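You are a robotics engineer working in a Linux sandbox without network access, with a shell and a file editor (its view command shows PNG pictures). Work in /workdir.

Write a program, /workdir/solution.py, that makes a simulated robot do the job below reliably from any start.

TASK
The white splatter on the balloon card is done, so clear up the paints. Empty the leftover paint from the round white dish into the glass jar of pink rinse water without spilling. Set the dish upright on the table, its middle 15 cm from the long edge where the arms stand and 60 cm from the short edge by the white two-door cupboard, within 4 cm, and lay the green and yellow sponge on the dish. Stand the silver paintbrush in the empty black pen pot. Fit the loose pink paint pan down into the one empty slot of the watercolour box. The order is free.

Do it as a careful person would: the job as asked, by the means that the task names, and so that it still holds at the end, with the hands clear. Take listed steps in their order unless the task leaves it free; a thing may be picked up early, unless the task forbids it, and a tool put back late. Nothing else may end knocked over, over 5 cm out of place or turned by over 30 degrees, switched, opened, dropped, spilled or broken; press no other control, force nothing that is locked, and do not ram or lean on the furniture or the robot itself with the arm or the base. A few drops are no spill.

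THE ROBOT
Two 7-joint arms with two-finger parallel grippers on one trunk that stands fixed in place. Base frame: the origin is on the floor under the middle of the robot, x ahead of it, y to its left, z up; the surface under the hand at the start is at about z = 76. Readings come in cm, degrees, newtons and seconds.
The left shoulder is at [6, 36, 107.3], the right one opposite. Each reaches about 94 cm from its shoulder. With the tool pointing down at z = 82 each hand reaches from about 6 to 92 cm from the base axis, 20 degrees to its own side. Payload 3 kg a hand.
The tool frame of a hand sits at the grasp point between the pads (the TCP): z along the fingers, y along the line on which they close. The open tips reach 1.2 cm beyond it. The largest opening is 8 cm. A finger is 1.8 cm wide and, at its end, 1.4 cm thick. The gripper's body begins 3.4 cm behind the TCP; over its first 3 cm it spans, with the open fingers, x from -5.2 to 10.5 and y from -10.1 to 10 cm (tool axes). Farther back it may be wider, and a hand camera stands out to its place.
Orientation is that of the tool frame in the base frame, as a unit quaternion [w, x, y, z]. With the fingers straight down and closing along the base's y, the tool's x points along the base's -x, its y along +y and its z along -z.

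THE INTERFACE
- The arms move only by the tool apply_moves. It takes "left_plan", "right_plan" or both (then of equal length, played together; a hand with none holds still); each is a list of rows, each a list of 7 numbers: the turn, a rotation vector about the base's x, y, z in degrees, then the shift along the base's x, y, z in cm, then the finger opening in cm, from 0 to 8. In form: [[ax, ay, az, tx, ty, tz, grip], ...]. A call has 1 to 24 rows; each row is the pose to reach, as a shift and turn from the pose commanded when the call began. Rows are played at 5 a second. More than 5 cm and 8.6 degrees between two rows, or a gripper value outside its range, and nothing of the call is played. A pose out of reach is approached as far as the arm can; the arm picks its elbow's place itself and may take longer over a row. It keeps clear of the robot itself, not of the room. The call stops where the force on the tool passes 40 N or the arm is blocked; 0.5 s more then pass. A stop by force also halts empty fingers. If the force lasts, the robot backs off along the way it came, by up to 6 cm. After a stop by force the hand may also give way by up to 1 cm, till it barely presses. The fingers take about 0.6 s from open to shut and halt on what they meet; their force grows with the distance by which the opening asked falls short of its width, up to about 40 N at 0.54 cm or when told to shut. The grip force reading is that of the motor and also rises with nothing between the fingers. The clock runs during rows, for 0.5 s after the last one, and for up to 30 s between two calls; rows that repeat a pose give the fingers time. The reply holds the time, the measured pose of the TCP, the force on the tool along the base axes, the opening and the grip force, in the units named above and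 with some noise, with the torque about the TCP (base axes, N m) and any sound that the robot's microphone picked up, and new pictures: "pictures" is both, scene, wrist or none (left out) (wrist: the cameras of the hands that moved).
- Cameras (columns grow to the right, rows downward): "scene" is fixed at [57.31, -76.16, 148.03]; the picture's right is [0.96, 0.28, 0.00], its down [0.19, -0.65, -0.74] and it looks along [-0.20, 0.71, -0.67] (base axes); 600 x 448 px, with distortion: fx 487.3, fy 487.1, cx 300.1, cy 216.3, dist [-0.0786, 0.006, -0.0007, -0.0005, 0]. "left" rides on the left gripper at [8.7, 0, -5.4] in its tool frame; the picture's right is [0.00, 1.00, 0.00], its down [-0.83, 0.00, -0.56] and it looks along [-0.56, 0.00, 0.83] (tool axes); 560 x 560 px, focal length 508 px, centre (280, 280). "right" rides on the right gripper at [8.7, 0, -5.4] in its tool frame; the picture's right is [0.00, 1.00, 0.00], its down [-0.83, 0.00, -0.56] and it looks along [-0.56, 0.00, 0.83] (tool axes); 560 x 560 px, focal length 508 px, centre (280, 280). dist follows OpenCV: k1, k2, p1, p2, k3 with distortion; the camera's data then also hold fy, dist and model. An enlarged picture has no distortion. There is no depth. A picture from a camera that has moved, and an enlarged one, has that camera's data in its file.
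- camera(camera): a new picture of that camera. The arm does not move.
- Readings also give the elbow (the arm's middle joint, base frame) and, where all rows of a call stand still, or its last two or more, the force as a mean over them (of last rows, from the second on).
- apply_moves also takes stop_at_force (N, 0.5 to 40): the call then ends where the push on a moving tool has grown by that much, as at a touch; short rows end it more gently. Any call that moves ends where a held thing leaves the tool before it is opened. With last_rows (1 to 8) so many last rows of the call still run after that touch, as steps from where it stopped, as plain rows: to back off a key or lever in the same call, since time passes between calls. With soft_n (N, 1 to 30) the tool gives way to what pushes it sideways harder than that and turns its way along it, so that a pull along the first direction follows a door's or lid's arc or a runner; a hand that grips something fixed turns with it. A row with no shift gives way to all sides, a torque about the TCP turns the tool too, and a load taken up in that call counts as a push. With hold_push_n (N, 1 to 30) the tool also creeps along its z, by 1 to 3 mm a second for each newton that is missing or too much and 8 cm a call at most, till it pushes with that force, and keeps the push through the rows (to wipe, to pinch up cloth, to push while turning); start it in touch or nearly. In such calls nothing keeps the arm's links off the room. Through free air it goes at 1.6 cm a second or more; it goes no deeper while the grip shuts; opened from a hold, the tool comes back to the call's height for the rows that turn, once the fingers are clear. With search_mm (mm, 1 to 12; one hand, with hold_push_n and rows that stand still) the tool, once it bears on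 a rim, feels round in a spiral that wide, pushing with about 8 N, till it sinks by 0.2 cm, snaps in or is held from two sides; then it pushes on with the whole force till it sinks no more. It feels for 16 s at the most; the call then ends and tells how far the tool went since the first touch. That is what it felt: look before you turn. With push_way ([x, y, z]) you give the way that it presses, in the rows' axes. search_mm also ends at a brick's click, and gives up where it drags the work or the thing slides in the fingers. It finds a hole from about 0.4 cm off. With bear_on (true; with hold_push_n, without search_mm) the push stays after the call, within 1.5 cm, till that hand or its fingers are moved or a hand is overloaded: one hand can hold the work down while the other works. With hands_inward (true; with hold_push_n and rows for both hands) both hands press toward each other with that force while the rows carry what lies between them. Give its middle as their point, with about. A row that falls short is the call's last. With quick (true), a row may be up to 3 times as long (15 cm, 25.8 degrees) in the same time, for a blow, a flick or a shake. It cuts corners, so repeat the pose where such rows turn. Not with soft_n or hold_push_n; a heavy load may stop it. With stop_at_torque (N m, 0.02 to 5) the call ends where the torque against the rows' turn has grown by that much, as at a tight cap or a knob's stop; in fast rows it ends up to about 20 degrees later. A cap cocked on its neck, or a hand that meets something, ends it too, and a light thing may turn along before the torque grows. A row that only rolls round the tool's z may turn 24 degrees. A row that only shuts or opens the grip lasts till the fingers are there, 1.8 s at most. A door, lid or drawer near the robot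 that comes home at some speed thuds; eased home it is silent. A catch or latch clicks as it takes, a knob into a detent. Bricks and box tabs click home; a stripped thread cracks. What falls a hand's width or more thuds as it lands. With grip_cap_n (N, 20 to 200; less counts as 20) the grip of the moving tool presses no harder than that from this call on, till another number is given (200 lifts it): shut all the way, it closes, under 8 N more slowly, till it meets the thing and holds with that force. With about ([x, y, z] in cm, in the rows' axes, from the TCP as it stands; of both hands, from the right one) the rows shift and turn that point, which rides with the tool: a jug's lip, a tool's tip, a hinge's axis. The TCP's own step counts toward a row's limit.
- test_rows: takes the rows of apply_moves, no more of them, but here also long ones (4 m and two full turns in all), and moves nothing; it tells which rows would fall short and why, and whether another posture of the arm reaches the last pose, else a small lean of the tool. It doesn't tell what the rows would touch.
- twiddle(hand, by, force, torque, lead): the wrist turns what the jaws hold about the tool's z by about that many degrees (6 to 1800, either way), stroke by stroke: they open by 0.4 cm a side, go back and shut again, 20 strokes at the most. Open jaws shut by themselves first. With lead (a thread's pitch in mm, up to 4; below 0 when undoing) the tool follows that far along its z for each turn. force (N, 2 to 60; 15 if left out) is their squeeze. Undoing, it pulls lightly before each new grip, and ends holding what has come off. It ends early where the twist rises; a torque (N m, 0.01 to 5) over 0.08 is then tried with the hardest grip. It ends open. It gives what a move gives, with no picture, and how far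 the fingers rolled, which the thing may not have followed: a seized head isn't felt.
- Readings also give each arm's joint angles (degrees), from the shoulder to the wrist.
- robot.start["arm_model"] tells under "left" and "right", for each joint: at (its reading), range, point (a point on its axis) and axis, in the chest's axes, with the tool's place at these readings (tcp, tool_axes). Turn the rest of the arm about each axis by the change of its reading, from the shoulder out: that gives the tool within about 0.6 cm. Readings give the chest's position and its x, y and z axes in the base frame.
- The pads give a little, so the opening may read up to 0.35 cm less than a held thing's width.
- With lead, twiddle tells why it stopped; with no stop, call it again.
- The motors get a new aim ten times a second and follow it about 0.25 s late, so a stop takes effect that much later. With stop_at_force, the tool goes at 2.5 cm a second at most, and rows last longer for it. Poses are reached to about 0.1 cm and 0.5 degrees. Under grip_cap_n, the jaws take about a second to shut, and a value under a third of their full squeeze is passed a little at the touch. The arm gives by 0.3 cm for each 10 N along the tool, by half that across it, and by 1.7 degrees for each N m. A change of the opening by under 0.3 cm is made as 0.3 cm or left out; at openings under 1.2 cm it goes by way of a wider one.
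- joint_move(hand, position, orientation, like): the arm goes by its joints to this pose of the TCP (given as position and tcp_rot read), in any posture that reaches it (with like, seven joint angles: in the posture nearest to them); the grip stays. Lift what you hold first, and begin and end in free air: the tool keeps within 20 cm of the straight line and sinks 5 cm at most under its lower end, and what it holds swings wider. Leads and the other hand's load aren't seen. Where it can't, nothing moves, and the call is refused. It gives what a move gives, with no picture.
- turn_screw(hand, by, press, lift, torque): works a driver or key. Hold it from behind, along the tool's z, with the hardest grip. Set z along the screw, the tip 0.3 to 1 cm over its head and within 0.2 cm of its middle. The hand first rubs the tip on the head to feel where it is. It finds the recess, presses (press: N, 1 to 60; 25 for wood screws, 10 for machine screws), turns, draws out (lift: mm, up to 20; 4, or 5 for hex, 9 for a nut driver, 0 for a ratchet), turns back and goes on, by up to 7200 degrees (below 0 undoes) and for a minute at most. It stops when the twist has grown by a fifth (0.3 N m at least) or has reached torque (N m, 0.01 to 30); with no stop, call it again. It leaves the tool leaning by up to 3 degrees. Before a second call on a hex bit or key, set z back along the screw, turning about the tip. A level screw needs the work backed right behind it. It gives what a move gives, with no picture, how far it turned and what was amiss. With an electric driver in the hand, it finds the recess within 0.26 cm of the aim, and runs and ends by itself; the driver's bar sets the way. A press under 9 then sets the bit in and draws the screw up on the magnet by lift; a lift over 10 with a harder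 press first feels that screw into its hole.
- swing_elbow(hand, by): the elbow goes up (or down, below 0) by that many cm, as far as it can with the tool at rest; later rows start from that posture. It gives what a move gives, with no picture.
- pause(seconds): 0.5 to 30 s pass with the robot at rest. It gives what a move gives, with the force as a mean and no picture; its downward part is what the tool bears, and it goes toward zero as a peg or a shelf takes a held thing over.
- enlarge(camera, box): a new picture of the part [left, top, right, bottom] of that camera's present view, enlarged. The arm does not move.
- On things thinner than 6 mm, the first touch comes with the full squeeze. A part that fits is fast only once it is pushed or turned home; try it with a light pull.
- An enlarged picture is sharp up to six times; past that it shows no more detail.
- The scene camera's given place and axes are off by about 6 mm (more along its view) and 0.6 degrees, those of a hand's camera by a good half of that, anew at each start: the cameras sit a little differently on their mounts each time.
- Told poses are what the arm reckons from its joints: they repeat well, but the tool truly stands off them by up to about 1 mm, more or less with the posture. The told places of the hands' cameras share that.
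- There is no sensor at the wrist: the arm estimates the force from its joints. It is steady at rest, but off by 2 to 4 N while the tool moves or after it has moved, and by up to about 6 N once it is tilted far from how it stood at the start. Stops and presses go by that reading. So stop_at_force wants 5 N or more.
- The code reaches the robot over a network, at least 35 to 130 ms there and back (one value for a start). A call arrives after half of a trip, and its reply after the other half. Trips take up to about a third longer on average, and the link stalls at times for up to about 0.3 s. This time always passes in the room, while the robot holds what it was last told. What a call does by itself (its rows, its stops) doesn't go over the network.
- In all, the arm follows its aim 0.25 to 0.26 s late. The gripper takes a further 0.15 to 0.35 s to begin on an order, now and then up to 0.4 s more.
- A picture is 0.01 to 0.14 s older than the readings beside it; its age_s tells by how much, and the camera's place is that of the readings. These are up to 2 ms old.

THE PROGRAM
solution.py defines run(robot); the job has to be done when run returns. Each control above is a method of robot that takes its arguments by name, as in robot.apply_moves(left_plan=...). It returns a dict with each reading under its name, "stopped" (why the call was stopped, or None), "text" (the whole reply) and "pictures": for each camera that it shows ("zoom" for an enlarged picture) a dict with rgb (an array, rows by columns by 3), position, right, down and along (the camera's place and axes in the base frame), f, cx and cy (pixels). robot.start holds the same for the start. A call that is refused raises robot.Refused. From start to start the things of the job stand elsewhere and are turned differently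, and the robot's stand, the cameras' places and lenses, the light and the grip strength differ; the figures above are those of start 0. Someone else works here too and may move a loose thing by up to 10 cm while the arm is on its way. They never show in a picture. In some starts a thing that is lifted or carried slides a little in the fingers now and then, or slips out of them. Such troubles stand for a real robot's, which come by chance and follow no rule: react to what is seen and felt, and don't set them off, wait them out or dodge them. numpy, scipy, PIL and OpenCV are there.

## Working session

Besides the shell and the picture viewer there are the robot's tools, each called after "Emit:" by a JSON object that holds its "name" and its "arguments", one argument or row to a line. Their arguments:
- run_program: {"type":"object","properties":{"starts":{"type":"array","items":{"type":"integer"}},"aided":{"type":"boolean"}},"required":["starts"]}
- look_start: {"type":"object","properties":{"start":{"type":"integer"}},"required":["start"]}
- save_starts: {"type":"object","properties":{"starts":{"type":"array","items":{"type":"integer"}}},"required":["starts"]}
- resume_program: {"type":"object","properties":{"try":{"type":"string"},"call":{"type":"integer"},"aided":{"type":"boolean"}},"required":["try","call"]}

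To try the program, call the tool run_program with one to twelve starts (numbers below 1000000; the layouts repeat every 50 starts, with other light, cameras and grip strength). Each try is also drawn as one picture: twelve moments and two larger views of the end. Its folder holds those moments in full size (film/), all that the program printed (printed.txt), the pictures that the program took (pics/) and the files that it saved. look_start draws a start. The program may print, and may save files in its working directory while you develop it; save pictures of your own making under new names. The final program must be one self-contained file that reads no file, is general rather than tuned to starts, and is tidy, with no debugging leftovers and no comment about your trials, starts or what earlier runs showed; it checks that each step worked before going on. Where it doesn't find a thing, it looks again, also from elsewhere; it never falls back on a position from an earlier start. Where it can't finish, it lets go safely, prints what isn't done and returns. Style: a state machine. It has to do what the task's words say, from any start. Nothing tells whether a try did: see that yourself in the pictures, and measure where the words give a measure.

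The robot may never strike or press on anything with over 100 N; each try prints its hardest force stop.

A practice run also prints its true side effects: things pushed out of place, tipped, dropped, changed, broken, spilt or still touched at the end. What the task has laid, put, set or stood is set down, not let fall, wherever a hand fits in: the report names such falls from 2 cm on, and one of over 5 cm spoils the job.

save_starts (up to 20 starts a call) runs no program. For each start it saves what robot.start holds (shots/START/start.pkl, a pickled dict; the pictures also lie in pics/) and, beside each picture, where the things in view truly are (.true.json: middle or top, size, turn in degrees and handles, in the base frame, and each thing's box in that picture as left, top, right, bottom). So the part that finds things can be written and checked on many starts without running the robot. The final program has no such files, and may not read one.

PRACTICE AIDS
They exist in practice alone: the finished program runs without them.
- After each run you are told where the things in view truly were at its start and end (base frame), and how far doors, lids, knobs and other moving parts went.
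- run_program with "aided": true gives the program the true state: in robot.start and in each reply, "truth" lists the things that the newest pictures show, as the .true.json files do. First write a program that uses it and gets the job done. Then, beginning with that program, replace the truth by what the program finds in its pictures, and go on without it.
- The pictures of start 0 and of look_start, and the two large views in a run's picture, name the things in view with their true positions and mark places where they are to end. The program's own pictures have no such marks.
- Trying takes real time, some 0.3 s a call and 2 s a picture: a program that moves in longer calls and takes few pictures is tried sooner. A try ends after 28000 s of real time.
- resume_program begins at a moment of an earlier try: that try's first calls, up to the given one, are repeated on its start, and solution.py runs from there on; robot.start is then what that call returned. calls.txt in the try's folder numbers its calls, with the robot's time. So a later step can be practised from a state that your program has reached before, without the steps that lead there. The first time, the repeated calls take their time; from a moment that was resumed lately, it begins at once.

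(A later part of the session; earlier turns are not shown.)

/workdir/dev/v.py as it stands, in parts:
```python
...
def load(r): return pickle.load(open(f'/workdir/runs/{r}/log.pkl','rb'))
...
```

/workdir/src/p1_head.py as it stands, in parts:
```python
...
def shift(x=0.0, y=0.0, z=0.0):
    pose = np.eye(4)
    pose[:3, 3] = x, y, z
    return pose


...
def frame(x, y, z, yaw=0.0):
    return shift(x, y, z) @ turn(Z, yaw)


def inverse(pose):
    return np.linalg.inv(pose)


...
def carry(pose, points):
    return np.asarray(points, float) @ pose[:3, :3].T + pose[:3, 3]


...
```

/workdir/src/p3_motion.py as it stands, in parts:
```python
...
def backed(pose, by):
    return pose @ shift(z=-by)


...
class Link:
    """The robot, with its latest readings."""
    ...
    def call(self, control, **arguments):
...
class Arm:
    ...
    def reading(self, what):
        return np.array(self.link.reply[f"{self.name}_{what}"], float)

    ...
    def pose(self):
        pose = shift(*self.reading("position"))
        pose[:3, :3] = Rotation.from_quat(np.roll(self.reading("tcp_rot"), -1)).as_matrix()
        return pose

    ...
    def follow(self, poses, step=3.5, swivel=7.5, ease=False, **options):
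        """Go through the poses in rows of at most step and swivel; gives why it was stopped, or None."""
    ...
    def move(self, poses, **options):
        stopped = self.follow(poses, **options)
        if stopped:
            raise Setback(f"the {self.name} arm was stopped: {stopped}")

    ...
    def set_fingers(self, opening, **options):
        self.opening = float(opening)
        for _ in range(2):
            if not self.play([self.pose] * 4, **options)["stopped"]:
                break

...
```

Emit:
{"name": "run_program", "arguments": {
  "starts": [108,109,110,111,112,113,114,115,116,117]
}}

```text
start 108: the program ran to its end; ended at 344 s after 196 calls; force stops 0; side effects: none; picture: runs/027_start108/film.png
truly, at the start (base frame, cm): rose paint pan middle [49.4, -28.7, 76.6], turned 5.0 degrees; slot of the rose pan in the watercolour box top [78.6, -5.0, 76.8], turned -60.0 degrees; mixing dish middle [35.8, 0.4, 77.4], turned -128.0 degrees; rinsing jar middle [40.4, 35.8, 81.0], turned 34.0 degrees; craft table top [67.0, -20.0, 76.0], turned -90.0 degrees; round paintbrush middle [67.6, -20.2, 77.7], turned 90.0 degrees; pen pot top [66.2, 25.4, 76.4], turned -40.0 degrees; sponge middle [27.9, -17.7, 77.6]; pen pot middle [66.2, 25.4, 80.9], turned -40.0 degrees; balloon card middle [64.6, -18.8, 76.0], turned -90.0 degrees; white paint pan middle [67.6, -11.3, 77.4], turned -60.0 degrees
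truly, at the end (base frame, cm): rose paint pan middle [78.5, -4.9, 77.4], turned 120.0 degrees; slot of the rose pan in the watercolour box top [78.6, -5.0, 76.8], turned -60.0 degrees; mixing dish middle [37.8, 4.6, 77.4], turned -151.0 degrees; rinsing jar middle [40.4, 35.8, 81.0], turned 34.0 degrees; craft table top [67.0, -20.0, 76.0], turned -90.0 degrees; round paintbrush middle [65.7, 27.9, 85.3], turned 100.0 degrees; pen pot top [66.2, 25.3, 76.4], turned -40.0 degrees; sponge middle [37.9, 4.5, 80.4]
truly, parts that move: stamp press lid turns from 0 (shut) to 178 (open) degrees: -0.2 at the start, -0.2 to -0.2 on the way, -0.2 at the end

start 109: the program ran to its end; ended at 399 s after 228 calls; force stops 0; side effects: none; picture: runs/027_start109/film.png
truly, at the start (base frame, cm): rose paint pan middle [36.2, -32.8, 76.6], turned -112.0 degrees; slot of the rose pan in the watercolour box top [73.6, 0.0, 76.8], turned -60.0 degrees; mixing dish middle [23.1, -0.6, 77.4], turned -84.0 degrees; rinsing jar middle [22.8, 30.4, 81.0], turned -38.0 degrees; craft table top [62.0, -15.0, 76.0], turned -90.0 degrees; round paintbrush middle [62.6, -15.2, 77.7], turned 90.0 degrees; pen pot top [36.2, 39.2, 76.4], turned -176.0 degrees; sponge middle [31.1, -17.5, 77.6]; crimson paint pan middle [62.7, 19.0, 77.3], turned -60.0 degrees; olive paint pan middle [59.0, 17.0, 77.3], turned -60.0 degrees; orange paint pan middle [65.4, 14.3, 77.3], turned -60.0 degrees; cobalt paint pan middle [55.4, 14.9, 77.3], turned -60.0 degrees; clean water jar middle [80.0, 35.0, 80.2], turned -90.0 degrees; pine paint pan middle [61.7, 12.2, 77.4], turned -60.0 degrees; violet paint pan middle [58.1, 10.1, 77.4], turned -60.0 degrees; ochre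 paint pan middle [51.7, 12.8, 77.3], turned -60.0 degrees
truly, at the end (base frame, cm): rose paint pan middle [73.5, 0.0, 77.4], turned -60.0 degrees; slot of the rose pan in the watercolour box top [73.5, 0.0, 76.8], turned -60.0 degrees; mixing dish middle [33.0, 10.2, 77.4], turned -104.0 degrees; rinsing jar middle [22.8, 30.4, 81.0], turned -38.0 degrees; craft table top [62.0, -15.0, 76.0], turned -90.0 degrees; round paintbrush middle [34.1, 40.7, 85.3], turned 142.0 degrees; pen pot top [36.2, 39.2, 76.4], turned -176.0 degrees; sponge middle [33.0, 10.2, 80.4]; pen pot middle [36.2, 39.2, 80.9], turned -176.0 degrees
truly, parts that move: water mister trigger turns from 0 (shut) to 20 (open) degrees: -0 at the start, -0 to -0 on the way, -0 at the end; tags drawer slides from 0 (shut) to 105 (open) mm: 0 at the start, 0 to 0 on the way, 0 at the end
pan: the pan is not where it was seen
pan: the pan is not where it was seen

start 110: the program ran to its end; ended at 355 s after 202 calls; force stops 0; side effects: none; picture: runs/027_start110/film.png
truly, at the start (base frame, cm): rose paint pan middle [40.1, 9.1, 76.6], turned 109.0 degrees; slot of the rose pan in the watercolour box top [73.6, 0.0, 76.8], turned -60.0 degrees; mixing dish middle [26.4, 4.8, 77.4], turned 166.0 degrees; rinsing jar middle [32.1, 35.1, 81.0], turned 167.0 degrees; craft table top [62.0, -15.0, 76.0], turned -90.0 degrees; round paintbrush middle [62.6, -15.2, 77.7], turned 90.0 degrees; pen pot top [43.9, 29.2, 76.4], turned -113.0 degrees; sponge middle [25.6, -12.7, 77.6]; white paint pan middle [62.6, -6.3, 77.4], turned -60.0 degrees; balloon card middle [59.6, -13.8, 76.0], turned -90.0 degrees; purple paint pan middle [66.2, -4.2, 77.4], turned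 -60.0 degrees; black paint pan middle [59.8, -1.5, 77.4], turned -60.0 degrees; black ink pad lid middle [79.0, -14.0, 77.3], turned -86.0 degrees; sky blue paint pan middle [69.9, -2.1, 77.4], turned -60.0 degrees; indigo paint pan middle [63.5, 0.6, 77.4], turned -60.0 degrees; berry ink pad lid middle [78.8, -24.5, 77.3], turned -95.0 degrees
truly, at the end (base frame, cm): rose paint pan middle [73.4, -0.1, 77.4], turned 119.0 degrees; slot of the rose pan in the watercolour box top [73.4, -0.1, 76.8], turned -61.0 degrees; mixing dish middle [33.1, 10.0, 77.4], turned 163.0 degrees; rinsing jar middle [32.1, 35.1, 81.0], turned 167.0 degrees; craft table top [62.0, -15.0, 76.0], turned -90.0 degrees; round paintbrush middle [43.6, 31.5, 85.3], turned 99.0 degrees; pen pot top [44.0, 28.9, 76.4], turned -113.0 degrees; sponge middle [33.0, 9.9, 80.4]; happy birthday stamp middle [52.5, -62.0, 77.4], turned -86.0 degrees
truly, parts that move: water mister trigger turns from 0 (shut) to 20 (open) degrees: -0 at the start, -0 to -0 on the way, -0 at the end

start 111: the program ran to its end; ended at 394 s after 226 calls; force stops 0; side effects: none; picture: runs/027_start111/film.png
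truly, at the start (base frame, cm): rose paint pan middle [47.2, -18.3, 76.6], turned 49.0 degrees; slot of the rose pan in the watercolour box top [73.6, 0.0, 76.8], turned -60.0 degrees; mixing dish middle [33.9, 10.4, 77.4], turned -95.0 degrees; rinsing jar middle [36.6, 46.3, 81.0], turned 7.0 degrees; craft table top [62.0, -15.0, 76.0], turned -90.0 degrees; round paintbrush middle [62.6, -15.2, 77.7], turned 90.0 degrees; pen pot top [35.4, 31.3, 76.4], turned 46.0 degrees; sponge middle [36.6, -12.4, 77.6]; white paint pan middle [62.6, -6.3, 77.4], turned -60.0 degrees; purple paint pan middle [66.2, -4.2, 77.4], turned -60.0 degrees; balloon card middle [59.6, -13.8, 76.0], turned -90.0 degrees; black ink pad lid middle [79.0, -14.0, 77.3], turned -86.0 degrees; sky blue paint pan middle [69.9, -2.1, 77.4], turned -60.0 degrees; black paint pan middle [59.8, -1.5, 77.4], turned -60.0 degrees; black ink pad middle [79.0, -14.0, 76.8], turned -86.0 degrees; berry ink pad lid middle [78.8, -24.5, 77.3], turned -95.0 degrees
truly, at the end (base frame, cm): rose paint pan middle [73.4, -0.1, 77.4], turned 119.0 degrees; slot of the rose pan in the watercolour box top [73.4, -0.1, 76.8], turned -61.0 degrees; mixing dish middle [33.6, 10.9, 77.4], turned -106.0 degrees; rinsing jar middle [36.6, 46.3, 81.0], turned 7.0 degrees; craft table top [62.0, -15.0, 76.0], turned -90.0 degrees; round paintbrush middle [34.1, 33.5, 85.3], turned 121.0 degrees; pen pot top [35.4, 31.2, 76.4], turned 46.0 degrees; sponge middle [33.6, 10.8, 80.4]; happy birthday stamp middle [52.5, -62.0, 77.4], turned -86.0 degrees
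truly, parts that move: tags drawer slides from 0 (shut) to 105 (open) mm: 0 at the start, 0 to 0 on the way, 0 at the end; water mister trigger turns from 0 (shut) to 20 (open) degrees: -0 at the start, -0 to -0 on the way, -0 at the end
pan: the right arm was stopped: stopped in row 11 (right hand): the held thing left the tool; the commanded pose is now the measured one

start 112: the program ran to its end; ended at 360 s after 206 calls; force stops 0; side effects: none; picture: runs/027_start112/film.png
truly, at the start (base frame, cm): rose paint pan middle [51.5, -28.5, 76.6], turned 2.0 degrees; slot of the rose pan in the watercolour box top [73.6, 0.0, 76.8], turned -60.0 degrees; mixing dish middle [25.1, 2.2, 77.4], turned -21.0 degrees; rinsing jar middle [22.7, 23.7, 81.0], turned -37.0 degrees; craft table top [62.0, -15.0, 76.0], turned -90.0 degrees; round paintbrush middle [62.6, -15.2, 77.7], turned 90.0 degrees; pen pot top [51.7, 31.7, 76.4], turned 161.0 degrees; sponge middle [32.7, -19.3, 77.6]; pen pot middle [51.7, 31.7, 80.9], turned 161.0 degrees; olive paint pan middle [59.0, 17.0, 77.3], turned -60.0 degrees; balloon card middle [59.6, -13.8, 76.0], turned -90.0 degrees; crimson paint pan middle [62.7, 19.0, 77.3], turned -60.0 degrees; cobalt paint pan middle [55.4, 14.9, 77.3], turned -60.0 degrees; pine paint pan middle [61.7, 12.2, 77.4], turned -60.0 degrees; orange paint pan middle [65.4, 14.3, 77.3], turned -60.0 degrees; ochre paint pan middle [51.7, 12.8, 77.3], turned -60.0 degrees
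truly, at the end (base frame, cm): rose paint pan middle [73.4, -0.1, 77.4], turned 119.0 degrees; slot of the rose pan in the watercolour box top [73.4, -0.1, 76.8], turned -61.0 degrees; mixing dish middle [32.8, 10.2, 77.4], turned -58.0 degrees; rinsing jar middle [22.7, 23.7, 81.0], turned -37.0 degrees; craft table top [62.0, -15.0, 76.0], turned -90.0 degrees; round paintbrush middle [51.2, 34.3, 85.2], turned 101.0 degrees; pen pot top [51.7, 31.7, 76.4], turned 161.0 degrees; sponge middle [32.7, 10.2, 80.4]
truly, parts that move: tags drawer slides from 0 (shut) to 105 (open) mm: 0 at the start, 0 to 0 on the way, 0 at the end; water mister trigger turns from 0 (shut) to 20 (open) degrees: -0 at the start, -0 to -0 on the way, -0 at the end

start 113: the program ran to its end; ended at 355 s after 196 calls; force stops 0; side effects: none; picture: runs/027_start113/film.png
truly, at the start (base frame, cm): rose paint pan middle [52.6, -21.4, 76.6], turned 12.0 degrees; slot of the rose pan in the watercolour box top [78.6, -5.0, 76.8], turned -60.0 degrees; mixing dish middle [36.3, 1.1, 77.4], turned -64.0 degrees; rinsing jar middle [34.5, 19.7, 81.0], turned -48.0 degrees; craft table top [67.0, -20.0, 76.0], turned -90.0 degrees; round paintbrush middle [67.6, -20.2, 77.7], turned 90.0 degrees; pen pot top [39.1, 34.8, 76.4], turned 87.0 degrees; sponge middle [27.0, -13.7, 77.6]; pen pot middle [39.1, 34.8, 80.9], turned 87.0 degrees; ochre paint pan middle [56.7, 7.8, 77.3], turned -60.0 degrees; cobalt paint pan middle [60.4, 9.9, 77.3], turned -60.0 degrees; olive paint pan middle [64.0, 12.0, 77.3], turned -60.0 degrees; rust paint pan middle [59.4, 3.0, 77.4], turned -60.0 degrees; violet paint pan middle [63.1, 5.1, 77.4], turned -60.0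 degrees; crimson paint pan middle [67.7, 14.0, 77.3], turned -60.0 degrees
truly, at the end (base frame, cm): rose paint pan middle [78.3, -5.0, 77.4], turned 119.0 degrees; slot of the rose pan in the watercolour box top [78.3, -5.1, 76.8], turned -61.0 degrees; mixing dish middle [37.4, 5.3, 77.4], turned -93.0 degrees; rinsing jar middle [34.5, 19.7, 81.0], turned -48.0 degrees; craft table top [67.0, -20.0, 76.0], turned -90.0 degrees; round paintbrush middle [37.9, 37.1, 85.3], turned 118.0 degrees; pen pot top [39.1, 34.8, 76.4], turned 87.0 degrees; sponge middle [37.5, 5.3, 80.4]
truly, parts that move: stamp press lid turns from 0 (shut) to 178 (open) degrees: -0.2 at the start, -0.2 to -0.2 on the way, -0.2 at the end

start 114: the program ran to its end; ended at 403 s after 230 calls; force stops 0; side effects: none; picture: runs/027_start114/film.png
truly, at the start (base frame, cm): rose paint pan middle [27.0, -23.8, 76.6], turned 105.0 degrees; slot of the rose pan in the watercolour box top [78.6, 0.0, 76.8], turned -60.0 degrees; mixing dish middle [35.0, 0.0, 77.4], turned -90.0 degrees; rinsing jar middle [27.7, 21.4, 81.0], turned 159.0 degrees; craft table top [67.0, -15.0, 76.0], turned -90.0 degrees; round paintbrush middle [67.6, -15.2, 77.7], turned 90.0 degrees; pen pot top [68.0, 31.7, 76.4], turned -144.0 degrees; sponge middle [36.4, -14.6, 77.6]; pen pot middle [68.0, 31.7, 80.9], turned -144.0 degrees; balloon card middle [64.6, -13.8, 76.0], turned -90.0 degrees; white paint pan middle [67.6, -6.3, 77.4], turned -60.0 degrees; black paint pan middle [64.8, -1.5, 77.4], turned -60.0 degrees; crimson paint pan middle [67.7, 19.0, 77.3], turned -60.0 degrees; olive paint pan middle [64.0, 17.0, 77.3], turned -60.0 degrees; cobalt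 paint pan middle [60.4, 14.9, 77.3], turned -60.0 degrees; purple paint pan middle [71.2, -4.2, 77.4], turned -60.0 degrees
truly, at the end (base frame, cm): rose paint pan middle [78.4, -0.1, 77.4], turned -61.0 degrees; slot of the rose pan in the watercolour box top [78.4, -0.1, 76.8], turned -61.0 degrees; mixing dish middle [38.3, 10.0, 77.4], turned -112.0 degrees; rinsing jar middle [27.7, 21.4, 81.0], turned 159.0 degrees; craft table top [67.0, -15.0, 76.0], turned -90.0 degrees; round paintbrush middle [67.8, 34.2, 85.3], turned 99.0 degrees; pen pot top [68.0, 31.5, 76.4], turned -144.0 degrees; sponge middle [38.5, 10.1, 80.4]
pan: the left arm was stopped: stopped in row 7 (left hand): the held thing left the tool; the commanded pose is now the measured one

start 115: the program ran to its end; ended at 352 s after 202 calls; force stops 0; side effects: none; picture: runs/027_start115/film.png
truly, at the start (base frame, cm): rose paint pan middle [54.1, -35.4, 76.6], turned 16.0 degrees; slot of the rose pan in the watercolour box top [78.5, -10.0, 76.8], turned -60.0 degrees; mixing dish middle [39.2, -18.3, 77.4], turned -34.0 degrees; rinsing jar middle [44.6, 23.5, 81.0], turned -111.0 degrees; craft table top [67.0, -25.0, 76.0], turned -90.0 degrees; round paintbrush middle [67.6, -25.2, 77.7], turned 90.0 degrees; pen pot top [69.6, 20.1, 76.4], turned 143.0 degrees; sponge middle [40.4, -32.6, 77.6]; ochre paint pan middle [56.7, 2.8, 77.3], turned -60.0 degrees; pen pot middle [69.6, 20.1, 80.9], turned 143.0 degrees; cobalt paint pan middle [60.4, 4.9, 77.3], turned -60.0 degrees; olive paint pan middle [64.0, 7.0, 77.3], turned -60.0 degrees; crimson paint pan middle [67.7, 9.0, 77.3], turned -60.0 degrees; rust paint pan middle [59.4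, -2.0, 77.4], turned -60.0 degrees; violet paint pan middle [63.1, 0.1, 77.4], turned -60.0 degrees; balloon card middle [64.6, -23.8, 76.0], turned -90.0 degrees
truly, at the end (base frame, cm): rose paint pan middle [78.5, -10.0, 77.4], turned 119.0 degrees; slot of the rose pan in the watercolour box top [78.5, -10.0, 76.8], turned -60.0 degrees; mixing dish middle [38.2, -0.3, 77.4], turned -48.0 degrees; rinsing jar middle [44.6, 23.5, 81.0], turned -111.0 degrees; craft table top [67.0, -25.0, 76.0], turned -90.0 degrees; round paintbrush middle [69.3, 22.6, 85.3], turned 100.0 degrees; pen pot top [69.6, 20.0, 76.4], turned 143.0 degrees; sponge middle [38.1, -0.3, 80.4]

start 116: the program ran to its end; ended at 419 s after 229 calls; force stops 0; side effects: none; picture: runs/027_start116/film.png
truly, at the start (base frame, cm): rose paint pan middle [38.2, -32.7, 76.6], turned -120.0 degrees; slot of the rose pan in the watercolour box top [78.5, -10.0, 76.8], turned -60.0 degrees; mixing dish middle [29.0, -9.3, 77.4], turned 119.0 degrees; rinsing jar middle [29.0, 32.6, 81.0], turned 168.0 degrees; craft table top [67.0, -25.0, 76.0], turned -90.0 degrees; round paintbrush middle [67.6, -25.2, 77.7], turned 90.0 degrees; pen pot top [37.5, 19.7, 76.4], turned 106.0 degrees; sponge middle [28.6, -24.7, 77.6]; pen pot middle [37.5, 19.7, 80.9], turned 106.0 degrees; ochre paint pan middle [56.7, 2.8, 77.3], turned -60.0 degrees; cobalt paint pan middle [60.4, 4.9, 77.3], turned -60.0 degrees; olive paint pan middle [64.0, 7.0, 77.3], turned -60.0 degrees; rust paint pan middle [59.4, -2.0, 77.4], turned -60.0 degrees; crimson paint pan middle [67.7, 9.0, 77.3], turned -60.0 degrees; violet paint pan middle [63.1, 0.1, 77.4], turned -60.0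 degrees; pine paint pan middle [66.7, 2.2, 77.4], turned -60.0 degrees
truly, at the end (base frame, cm): rose paint pan middle [78.3, -10.1, 77.9], turned 119.0 degrees; slot of the rose pan in the watercolour box top [78.2, -10.0, 76.8], turned -61.0 degrees; mixing dish middle [37.9, 0.2, 77.4], turned 39.0 degrees; rinsing jar middle [29.0, 32.6, 81.0], turned 168.0 degrees; craft table top [67.0, -25.0, 76.0], turned -90.0 degrees; round paintbrush middle [36.8, 22.1, 85.3], turned 104.0 degrees; pen pot top [37.5, 19.5, 76.4], turned 106.0 degrees; sponge middle [37.9, 0.4, 80.4]
truly, parts that move: water mister trigger turns from 0 (shut) to 20 (open) degrees: -0 at the start, -0 to -0 on the way, -0 at the end
pan: the pan is not down in its slot

start 117: the program ran to its end; ended at 371 s after 201 calls; force stops 0; side effects: none; picture: runs/027_start117/film.png
truly, at the start (base frame, cm): rose paint pan middle [50.1, -25.5, 76.6], turned 106.0 degrees; slot of the rose pan in the watercolour box top [78.6, -10.0, 76.8], turned -60.0 degrees; mixing dish middle [45.6, -2.8, 77.4], turned -19.0 degrees; rinsing jar middle [43.7, 13.8, 81.0], turned 2.0 degrees; craft table top [67.0, -25.0, 76.0], turned -90.0 degrees; round paintbrush middle [67.6, -25.1, 77.7], turned 90.0 degrees; sponge middle [39.4, -19.3, 77.6]; ochre paint pan middle [56.7, 2.8, 77.3], turned -60.0 degrees; pen pot middle [33.2, 23.8, 80.9], turned -99.0 degrees; cobalt paint pan middle [60.4, 4.9, 77.3], turned -60.0 degrees; olive paint pan middle [64.0, 7.0, 77.3], turned -60.0 degrees; crimson paint pan middle [67.7, 9.1, 77.3], turned -60.0 degrees; rust paint pan middle [59.4, -2.0, 77.4], turned -60.0 degrees; violet paint pan middle [63.1, 0.1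, 77.4], turned -60.0 degrees; pine paint pan middle [66.7, 2.2, 77.4], turned -60.0 degrees; orange paint pan middle [70.4, 4.3, 77.3], turned -60.0 degrees
truly, at the end (base frame, cm): rose paint pan middle [78.5, -9.9, 77.4], turned -61.0 degrees; slot of the rose pan in the watercolour box top [78.5, -10.0, 76.8], turned -60.0 degrees; mixing dish middle [38.5, 0.1, 77.4], turned 4.0 degrees; rinsing jar middle [43.7, 13.8, 81.0], turned 2.0 degrees; craft table top [67.0, -25.0, 76.0], turned -90.0 degrees; round paintbrush middle [32.5, 26.3, 85.3], turned 101.0 degrees; pen pot top [33.2, 23.8, 76.4], turned -99.0 degrees; sponge middle [38.3, 0.3, 80.4]
truly, parts that move: water mister trigger turns from 0 (shut) to 20 (open) degrees: -0 at the start, -0 to -0 on the way, -0 at the end
```

```bash
cd /workdir; cat runs/027_start116/printed.txt; cut -c1-170 runs/027_start116/calls.txt | sed -n 28,100p; ls runs/027_start116/pics | grep png | tr '\n' ' '
```

```text
pan: the pan is not down in its slot
28 38.3 s camera
29 39.2 s joint_move
30 41.9 s joint_move
31 44.6 s joint_move
32 44.8 s camera
33 69.4 s joint_move
34 72.1 s joint_move
35 74.8 s joint_move
36 74.9 s test_rows
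37 76.3 s apply_moves
38 76.5 s camera
39 78.9 s apply_moves
40 79.0 s camera
41 82.1 s apply_moves
42 84.0 s apply_moves
43 85.1 s pause
44 87.1 s apply_moves
45 87.2 s camera
46 87.7 s test_rows
47 91.9 s apply_moves
48 96.3 s apply_moves
49 100.5 s apply_moves
50 100.6 s camera
51 101.1 s camera
52 101.2 s camera
53 103.5 s apply_moves
54 103.6 s camera
55 104.0 s camera
56 106.2 s apply_moves
57 110.6 s apply_moves
58 115.0 s apply_moves
59 115.1 s camera
60 117.1 s apply_moves
61 119.1 s apply_moves
62 120.7 s apply_moves
63 120.8 s camera
64 122.2 s joint_move
65 123.6 s joint_move
66 125.4 s apply_moves
67 125.5 s camera
68 128.9 s joint_move
69 131.2 s joint_move
70 133.4 s joint_move
71 135.2 s joint_move
72 137.4 s joint_move
73 140.0 s joint_move
74 141.7 s joint_move
75 144.0 s joint_move
76 145.5 s joint_move
77 145.7 s camera
78 147.0 s joint_move
79 148.3 s joint_move
80 148.4 s camera
81 152.1 s joint_move
82 154.7 s joint_move
83 157.0 s joint_move
84 159.7 s joint_move
85 161.5 s joint_move
86 163.9 s joint_move
87 166.0 s joint_move
88 167.5 s joint_move
89 169.0 s joint_move
90 169.1 s test_rows
91 171.3 s apply_moves
92 171.4 s camera
93 173.9 s apply_moves
94 174.0 s camera
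95 177.1 s apply_moves
96 178.9 s apply_moves
97 180.0 s pause
98 182.0 s apply_moves
99 182.1 s camera
100 182.8 s test_rows
000_left.png 000_right.png 000_scene.png 009_left.png 011_left.png 015_left.png 018_left.png 022_left.png 032_right.png 034_right.png 039_right.png 047_right.png 049_right.png 055_right.png 062_right.png 063_left.png 064_right.png 067_right.png 068_right.png 073_right.png 078_right.png 083_right.png 095_left.png 099_left.png 113_right.png 115_right.png 121_right.png 129_right.png 130_left.png 131_right.png 133_left.png 135_left.png 137_left.png 140_left.png 142_left.png 144_left.png 149_right.png 154_right.png 167_right.png 180_left.png 182_left.png 187_left.png 191_left.png 192_right.png 193_left.png 195_right.png 197_right.png 200_right.png 205_left.png 218_right.png 220_right.png 229_left.png 230_right.png 232_left.png 234_left.png 238_left.png 242_right.png 251_left.png 255_left.png 259_left.png 
```

```bash
cd /workdir; cat > /tmp/m.py <<'E'
import sys,cv2,numpy as np
d=sys.argv[1]; S=int(sys.argv[2]); ims=[]
import glob
for n in sys.argv[3:]:
    f=glob.glob(f'/workdir/runs/{d}/pics/{int(n):03d}_*.png')[0]; im=cv2.resize(cv2.imread(f),(S,S),interpolation=cv2.INTER_AREA); cv2.putText(im,f.split('/')[-1][:-4],(3,20),0,.6,(0,255,255),2); ims.append(im)
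c=min(len(ims),1700//S); ims+=[0*ims[0]]*(-len(ims)%c)
cv2.imwrite('/workdir/view/a.png',np.vstack([np.hstack(ims[i:i+c]) for i in range(0,len(ims),c)]))
E
cp /tmp/m.py dev/m.py; python3 dev/m.py 027_start116 560 68 73 78 83 95 99
```

```text
(no output)
```

View /workdir/view/a.png

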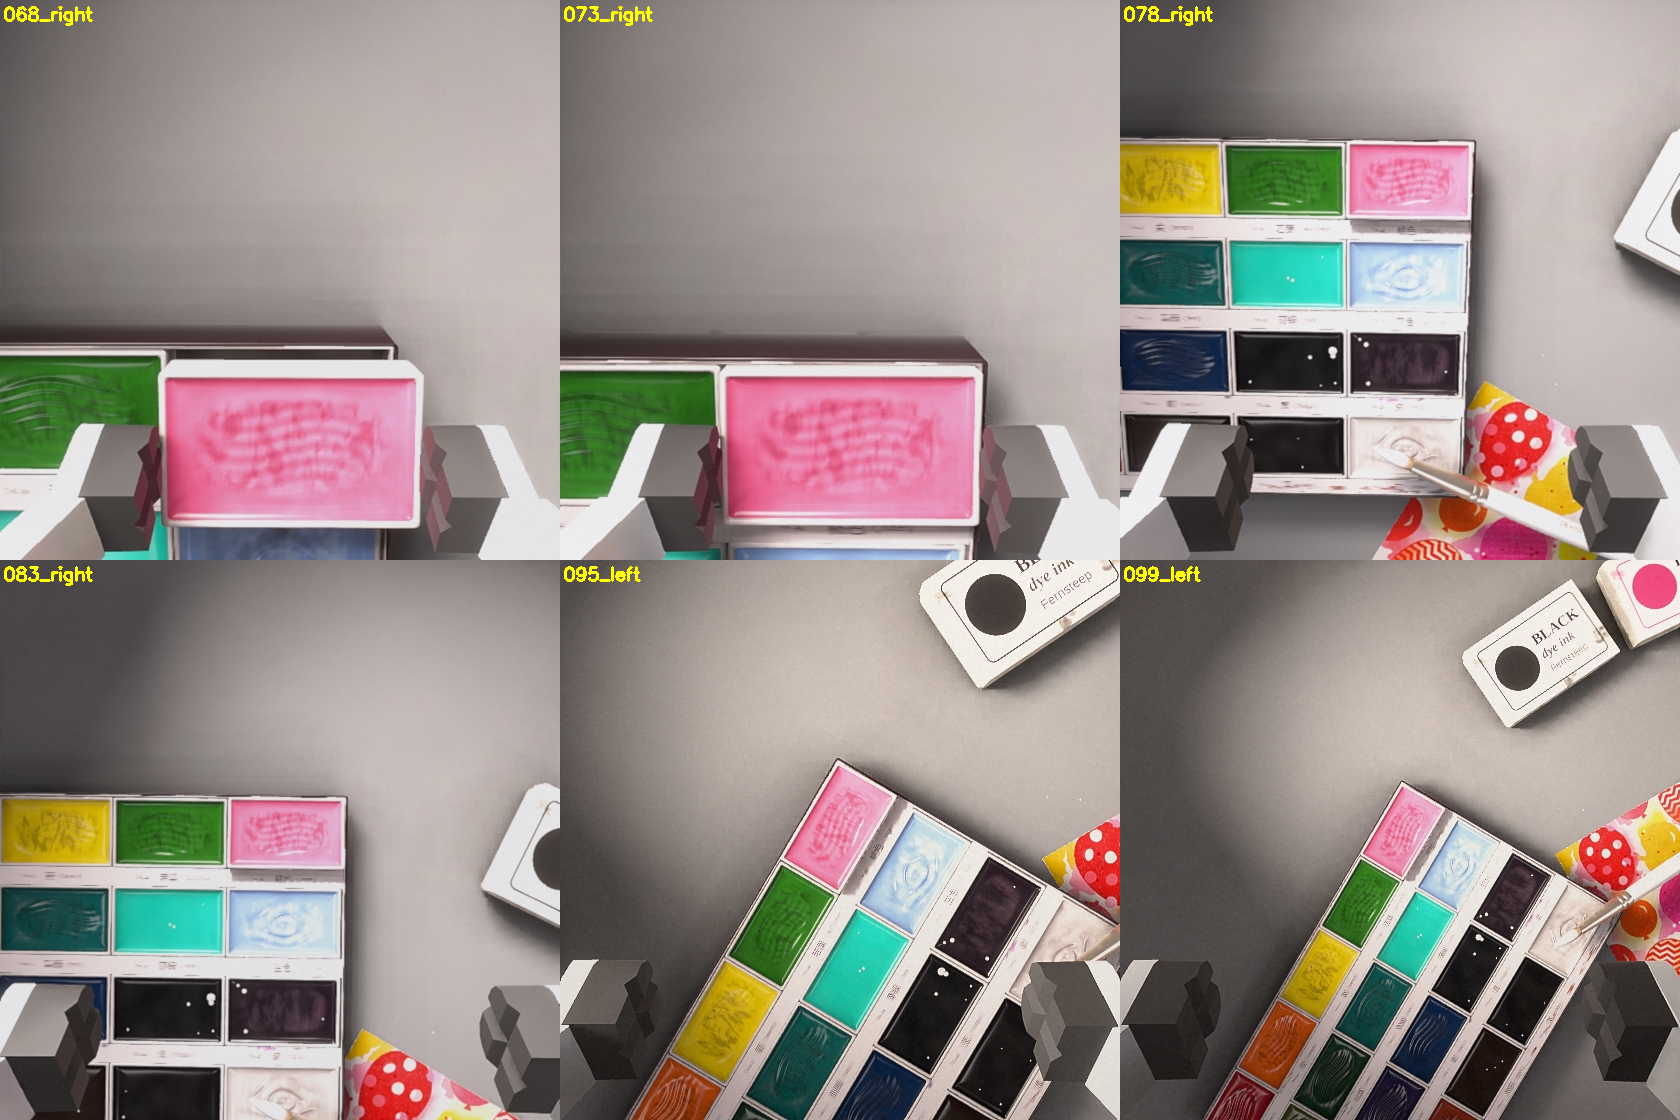

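```bash
cd /workdir; python3 - <<'E'
import cv2,numpy as np
d='runs/027_start116/pics/'
def c(f,x0,y0,w,h,s): return cv2.resize(cv2.imread(d+f)[y0:y0+h,x0:x0+w],None,fx=s,fy=s,interpolation=cv2.INTER_CUBIC)
a=c('073_right.png',130,330,320,230,2.5); b=c('078_right.png',210,120,160,115,5); e=c('095_left.png',205,190,160,150,5)[:575]
cv2.imwrite('view/a.png',np.vstack([np.hstack([a,b]),np.hstack([c('095_left.png',200,190,200,150,4),c('083_right.png',180,200,200,150,4)])]))
E
cat runs/027_start116/pics/078_right.json | head -30; python3 - <<'E'
import json
print(open('/workdir/runs/027_start116/calls.txt').read()[:300])
E
ls runs/027_start116 runs/027_start116/film
```

```text
{"position": [77.81, -10.31, 100.83], "right": [0.5003, -0.8659, -0.0045], "down": [-0.8536, -0.494, 0.1656], "along": [-0.1456, -0.079, -0.9862], "f": 507.9, "cx": 280.0, "cy": 280.0, "age_s": 0.066}1 2.0 s joint_move
2 3.8 s joint_move
3 5.2 s joint_move
4 6.8 s joint_move
5 8.5 s joint_move
6 10.7 s apply_moves
7 10.8 s camera
8 13.8 s apply_moves
9 13.9 s camera
10 15.3 s joint_move
11 16.4 s joint_move
12 16.5 s camera
13 17.4 s joint_move
14 19.9 s joint_move
15 20.0 s camera
16 20.9 s joi
runs/027_start116:
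calls.txt
film
film.png
pics
printed.txt
solution.py

runs/027_start116/film:
00_0s.png
01_16s.png
02_42s.png
03_82s.png
04_111s.png
05_131s.png
06_166s.png
07_201s.png
08_252s.png
09_297s.png
10_370s.png
11_419s.png
```

View /workdir/view/a.png

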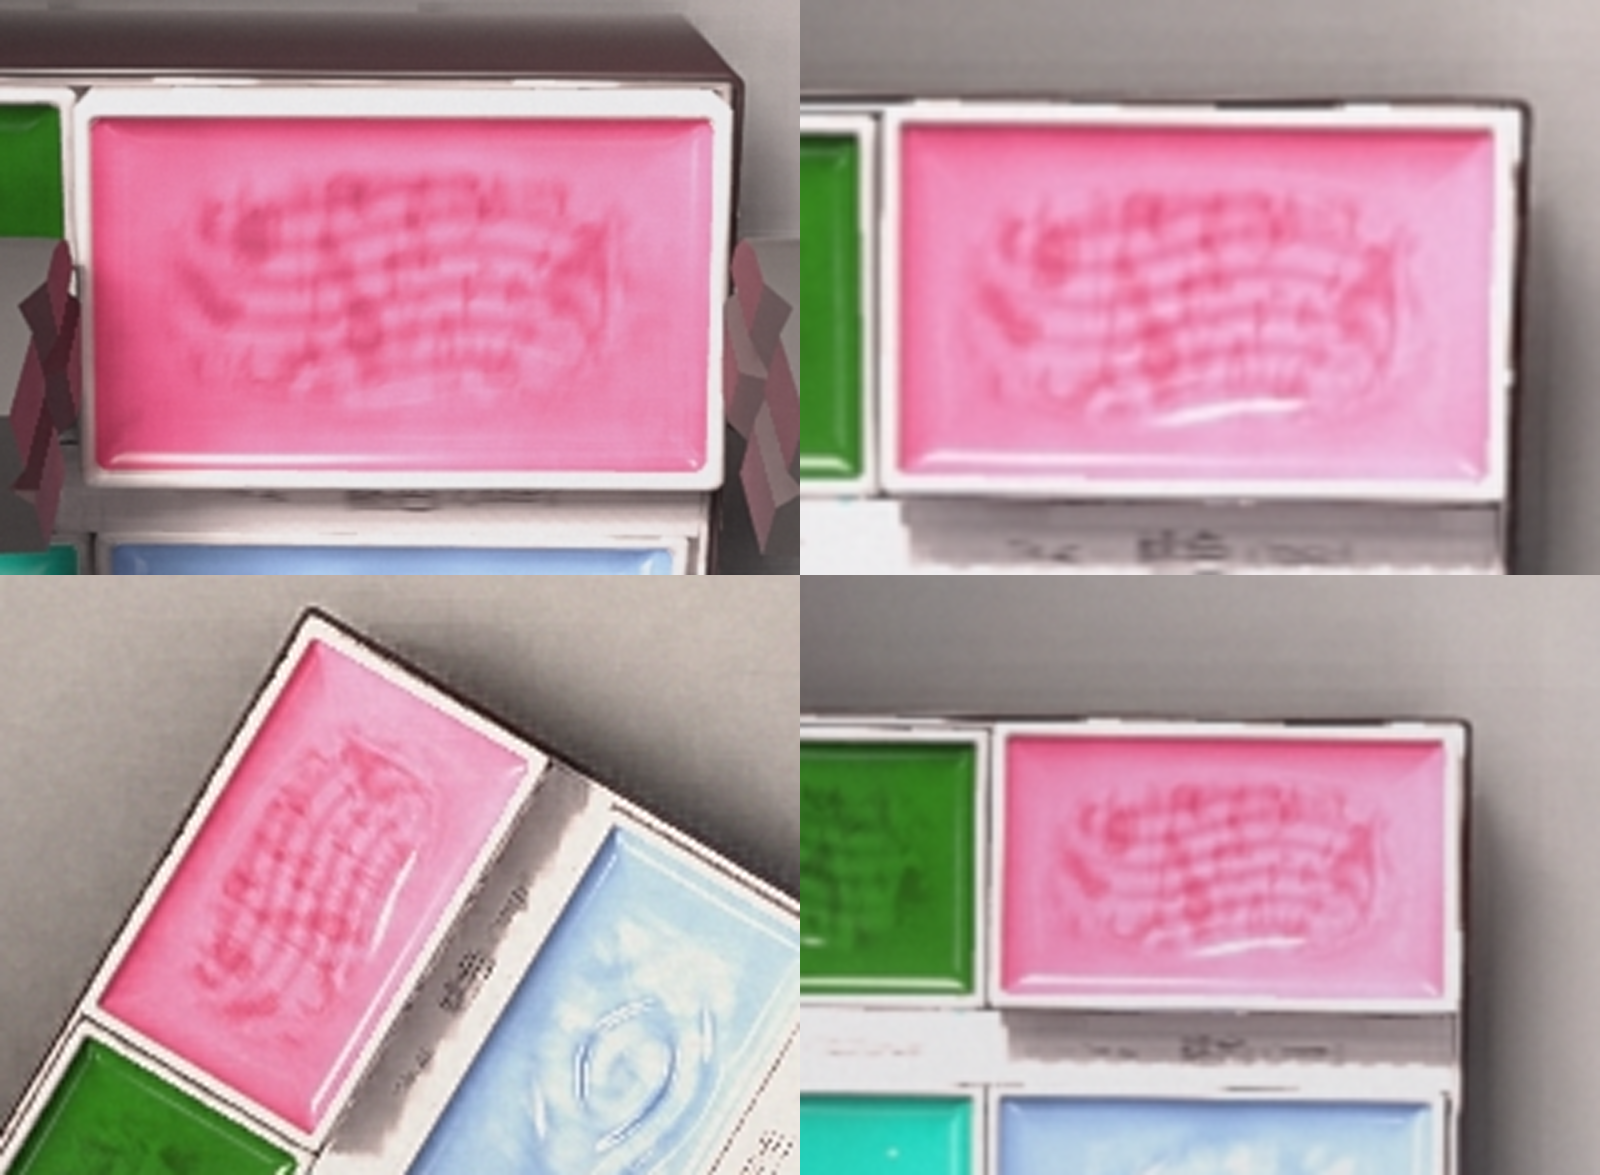

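```bash
cd /workdir; cat > dev/t_press.py <<'E'

def run(robot):
    link=Link(robot)
    if 'arm_model' not in link.reply: link.reply={**pickle.load(open('/workdir/dev/start116.pkl','rb')),**link.reply}
    arm=Arm(link,'right'); arm.opening=6.6
    def truth():
        r=link.call('camera',camera='right')
        for t in r['truth']:
            if 'rose' in t['name']: print({k:v for k,v in t.items() if k!='box'})
    truth()
    slot=frame(78.2,-10.0,77.95,29)
    print(arm.pose.round(2))
    arm.set_fingers(3.0)
    for x in (-1.2,1.2):
        tool=inverse(slot)@arm.pose; tool[:3,3]=0
        tips=carry(tool,[(-.9,0,1.2),(.9,0,1.2)]); tip=tips[np.argmin(tips[:,2])]
        tool=shift(*-tip)@tool
        arm.move([slot@shift(x,0,1.3)@tool],step=2.5)
        for z in (.9,.7,.5,.3,.1,-.1,-.25):
            s=arm.follow([slot@shift(x,0,z)@tool],step=.2,stop_at_force=12)
            print(x,z,(inverse(slot)@arm.pose@inverse(tool))[:3,3].round(2),arm.reading('wrist_force'),s)
        truth()
        arm.move([slot@shift(x,0,1.3)@tool],step=1)
    arm.move([backed(arm.pose,11)]); truth()
import pickle
E
cat src/p1_head.py src/p2_vision.py src/p3_motion.py dev/t_press.py > solution.py; ls dev; grep -n "arm_model" dev/*.py | head
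```

```text
base.py
build.sh
data.py
drops.py
e1.py
e2.py
e3.py
e4.py
e5.py
e6.py
e7.py
ed.py
lg.py
log_eyes.py
m.py
mont.py
moved.py
offline.py
p2_old.py
p4_old.py
replay.py
res1.py
stats.py
stress.py
t1.py
t2.py
t_press.py
tri.py
truth_eyes.py
v.py
veval.py
wrap.py
dev/res1.py:5:    st=pickle.load(open(f'/workdir/shots/{k}/start.pkl','rb')); robot.start.setdefault('arm_model',st['arm_model'])
dev/t_press.py:4:    if 'arm_model' not in link.reply: link.reply={**pickle.load(open('/workdir/dev/start116.pkl','rb')),**link.reply}
```

Emit:
{"name": "resume_program", "arguments": {
  "try": "027_start116",
  "call": 62,
  "aided": true
}}

```text
start 116: the program ran to its end; ended at 147 s after 24 calls; force stops 0; side effects: none; picture: runs/028_start116/film.png
truly, at the start (base frame, cm): rose paint pan middle [38.2, -32.7, 76.6], turned -120.0 degrees; slot of the rose pan in the watercolour box top [78.5, -10.0, 76.8], turned -60.0 degrees; mixing dish middle [29.0, -9.3, 77.4], turned 119.0 degrees; rinsing jar middle [29.0, 32.6, 81.0], turned 168.0 degrees; craft table top [67.0, -25.0, 76.0], turned -90.0 degrees; round paintbrush middle [67.6, -25.2, 77.7], turned 90.0 degrees; pen pot top [37.5, 19.7, 76.4], turned 106.0 degrees; sponge middle [28.6, -24.7, 77.6]; pen pot middle [37.5, 19.7, 80.9], turned 106.0 degrees; ochre paint pan middle [56.7, 2.8, 77.3], turned -60.0 degrees; cobalt paint pan middle [60.4, 4.9, 77.3], turned -60.0 degrees; olive paint pan middle [64.0, 7.0, 77.3], turned -60.0 degrees; rust paint pan middle [59.4, -2.0, 77.4], turned -60.0 degrees; crimson paint pan middle [67.7, 9.0, 77.3], turned -60.0 degrees; violet paint pan middle [63.1, 0.1, 77.4], turned -60.0 degrees; pine paint pan middle [66.7, 2.2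, 77.4], turned -60.0 degrees
truly, at the end (base frame, cm): rose paint pan middle [78.2, -10.0, 77.4], turned 119.0 degrees; slot of the rose pan in the watercolour box top [78.2, -10.1, 76.8], turned -61.0 degrees; mixing dish middle [29.0, -9.3, 77.4], turned 119.0 degrees; rinsing jar middle [29.0, 32.6, 81.0], turned 168.0 degrees; craft table top [67.0, -25.0, 76.0], turned -90.0 degrees; round paintbrush middle [67.3, -25.1, 77.7], turned 92.0 degrees; pen pot top [37.5, 19.7, 76.4], turned 106.0 degrees; sponge middle [28.6, -24.7, 77.6]; sky blue paint pan middle [74.5, -12.1, 77.4], turned -61.0 degrees; purple paint pan middle [70.8, -14.2, 77.4], turned -61.0 degrees; mint paint pan middle [71.8, -7.3, 77.4], turned -61.0 degrees; leaf green paint pan middle [75.5, -5.3, 77.4], turned -61.0 degrees; indigo paint pan middle [68.1, -9.4, 77.4], turned -61.0 degrees; white paint pan middle [67.1, -16.2, 77.4], turned -61.0 degrees; black paint pan middle [64.5, -11.4, 77.4], turned -61.0 degrees; teal paint pan middle [69.2, -2.5, 77.4], turned -61.0 degrees
truly, parts that move: water mister trigger turns from 0 (shut) to 20 (open) degrees: -0 at the start, -0 to -0 on the way, -0 at the end
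{'name': 'rose paint pan', 'centre': [78.3, -10.1, 77.9], 'size': [5.5, 3.3, 1.1], 'yaw': 119.0, 'tilt': 5, 'foot_top_z': [77.2, 78.6]}
{'name': 'slot of the rose pan in the watercolour box', 'top': [78.2, -10.0, 76.8], 'size': [5.5, 3.3], 'yaw': -61.0}
[[  0.79   0.5    0.36  72.95]
 [  0.45  -0.87   0.21 -13.1 ]
 [  0.42  -0.    -0.91  92.26]
 [  0.     0.     0.     1.  ]]
-1.2 0.9 [-1.18 -0.02  0.92] [-2.3  0.1  2.9] None
-1.2 0.7 [-1.22  0.04  0.68] [ 0.7 -0.7  2.2] None
-1.2 0.5 [-1.14 -0.03  0.51] [-0.4 -0.7  1.6] None
-1.2 0.3 [-1.3  -0.01  0.31] [0.8 0.4 1.9] None
-1.2 0.1 [-1.17  0.05  0.1 ] [-1.3 -1.6  3. ] None
-1.2 -0.1 [-1.13 -0.02  0.03] [-0.3  1.4  4.4] None
-1.2 -0.25 [-1.14 -0.03 -0.03] [1.4 0.8 8.5] None
{'name': 'rose paint pan', 'centre': [78.2, -10.0, 77.3], 'size': [5.5, 3.3, 1.1], 'yaw': 119.0, 'tilt': 0, 'foot_top_z': [76.8, 77.9]}
{'name': 'slot of the rose pan in the watercolour box', 'top': [78.2, -10.0, 76.8], 'size': [5.5, 3.3], 'yaw': -61.0}
1.2 0.9 [ 1.2  -0.07  0.83] [-0.6  1.   3.2] None
1.2 0.7 [ 1.21 -0.02  0.7 ] [-0.7 -0.4  1.7] None
1.2 0.5 [ 1.2  -0.01  0.53] [ 0.7 -1.2  1.4] None
1.2 0.3 [1.17 0.04 0.28] [ 0.  -1.8  1.9] None
1.2 0.1 [1.17 0.05 0.15] [ 0.8 -1.5  3.6] None
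1.2 -0.1 [ 1.22 -0.02  0.03] [-1.  -0.9  6.9] None
1.2 -0.25 [ 1.26 -0.02 -0.04] [-1.9 -1.6 10.4] None
{'name': 'rose paint pan', 'centre': [78.2, -10.0, 77.3], 'size': [5.5, 3.3, 1.1], 'yaw': 119.0, 'tilt': 0, 'foot_top_z': [76.8, 77.9]}
{'name': 'slot of the rose pan in the watercolour box', 'top': [78.2, -10.1, 76.8], 'size': [5.5, 3.3], 'yaw': -61.0}
{'name': 'rose paint pan', 'centre': [78.2, -10.0, 77.4], 'size': [5.5, 3.3, 1.1], 'yaw': 119.0, 'tilt': 0, 'foot_top_z': [76.8, 77.9]}
{'name': 'slot of the rose pan in the watercolour box', 'top': [78.2, -10.1, 76.8], 'size': [5.5, 3.3], 'yaw': -61.0}
```

```bash
cd /workdir; for s in 111 114 109; do echo $s; sed -n 36,64p runs/027_start$s/calls.txt | awk '{printf "%s:%s:%s ",$1,$2,substr($4,1,5)}'; echo; ls runs/027_start$s/pics | grep png | sed -n 9,22p | tr '\n' ' '; echo; done
```

```text
111
36:75.6:joint 37:77.3:joint 38:77.4:test_ 39:78.8:apply 40:79.0:camer 41:81.2:apply 42:81.3:camer 43:84.5:apply 44:86.3:apply 45:87.5:pause 46:89.5:apply 47:89.6:camer 48:90.2:test_ 49:92.9:apply 50:94.5:pause 51:96.8:apply 52:98.6:apply 53:99.6:apply 54:100.6:joint 55:102.5:joint 56:104.3:apply 57:104.5:camer 58:107.6:joint 59:109.5:joint 60:111.3:joint 61:113.3:joint 62:115.2:joint 63:116.7:joint 64:118.4:joint 
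035_right.png 037_right.png 042_right.png 049_right.png 052_right.png 058_right.png 071_right.png 087_left.png 089_left.png 095_left.png 099_left.png 100_right.png 101_left.png 103_left.png 
114
36:79.5:joint 37:82.2:joint 38:83.8:joint 39:85.3:joint 40:87.8:joint 41:89.5:joint 42:89.5:test_ 43:91.7:apply 44:91.8:camer 45:94.1:apply 46:94.2:camer 47:97.4:apply 48:99.2:apply 49:100.2:pause 50:102.3:apply 51:103.9:pause 52:106.0:apply 53:107.8:apply 54:109.2:apply 55:111.0:joint 56:113.3:joint 57:115.0:joint 58:116.4:joint 59:117.9:joint 60:119.5:joint 61:122.0:joint 62:123.7:joint 63:125.3:joint 64:125.4:camer 
033_right.png 036_right.png 040_right.png 054_left.png 057_left.png 079_right.png 092_left.png 095_left.png 101_left.png 106_left.png 107_right.png 108_left.png 110_left.png 111_left.png 
109
36:77.2:joint 37:78.8:joint 38:80.4:joint 39:82.1:joint 40:83.8:joint 41:85.4:joint 42:87.0:joint 43:87.2:test_ 44:88.5:apply 45:88.6:camer 46:90.8:apply 47:90.9:camer 48:93.3:apply 49:94.5:apply 50:95.9:joint 51:96.9:joint 52:97.0:test_ 53:97.0:camer 54:98.9:joint 55:99.8:joint 56:99.9:test_ 57:100.0:camer 58:102.2:apply 59:102.3:camer 60:105.4:apply 61:107.2:apply 62:108.3:pause 63:110.3:apply 64:110.4:camer 
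033_right.png 036_right.png 040_right.png 055_left.png 058_left.png 065_left.png 069_left.png 072_left.png 078_left.png 083_left.png 084_right.png 085_left.png 088_left.png 089_left.png 
```

```bash
cd /workdir; python3 dev/m.py 027_start111 400 49 52 58 71; cp view/a.png /tmp/1.png; python3 dev/m.py 027_start114 400 54 57 79 92;  cp view/a.png /tmp/2.png; python3 dev/m.py 027_start109 400 55 58 65 69; python3 -c "
import cv2,numpy as np
cv2.imwrite('view/a.png',np.vstack([cv2.imread(f) for f in ('/tmp/1.png','/tmp/2.png','view/a.png')]))"
```

```text
(no output)
```

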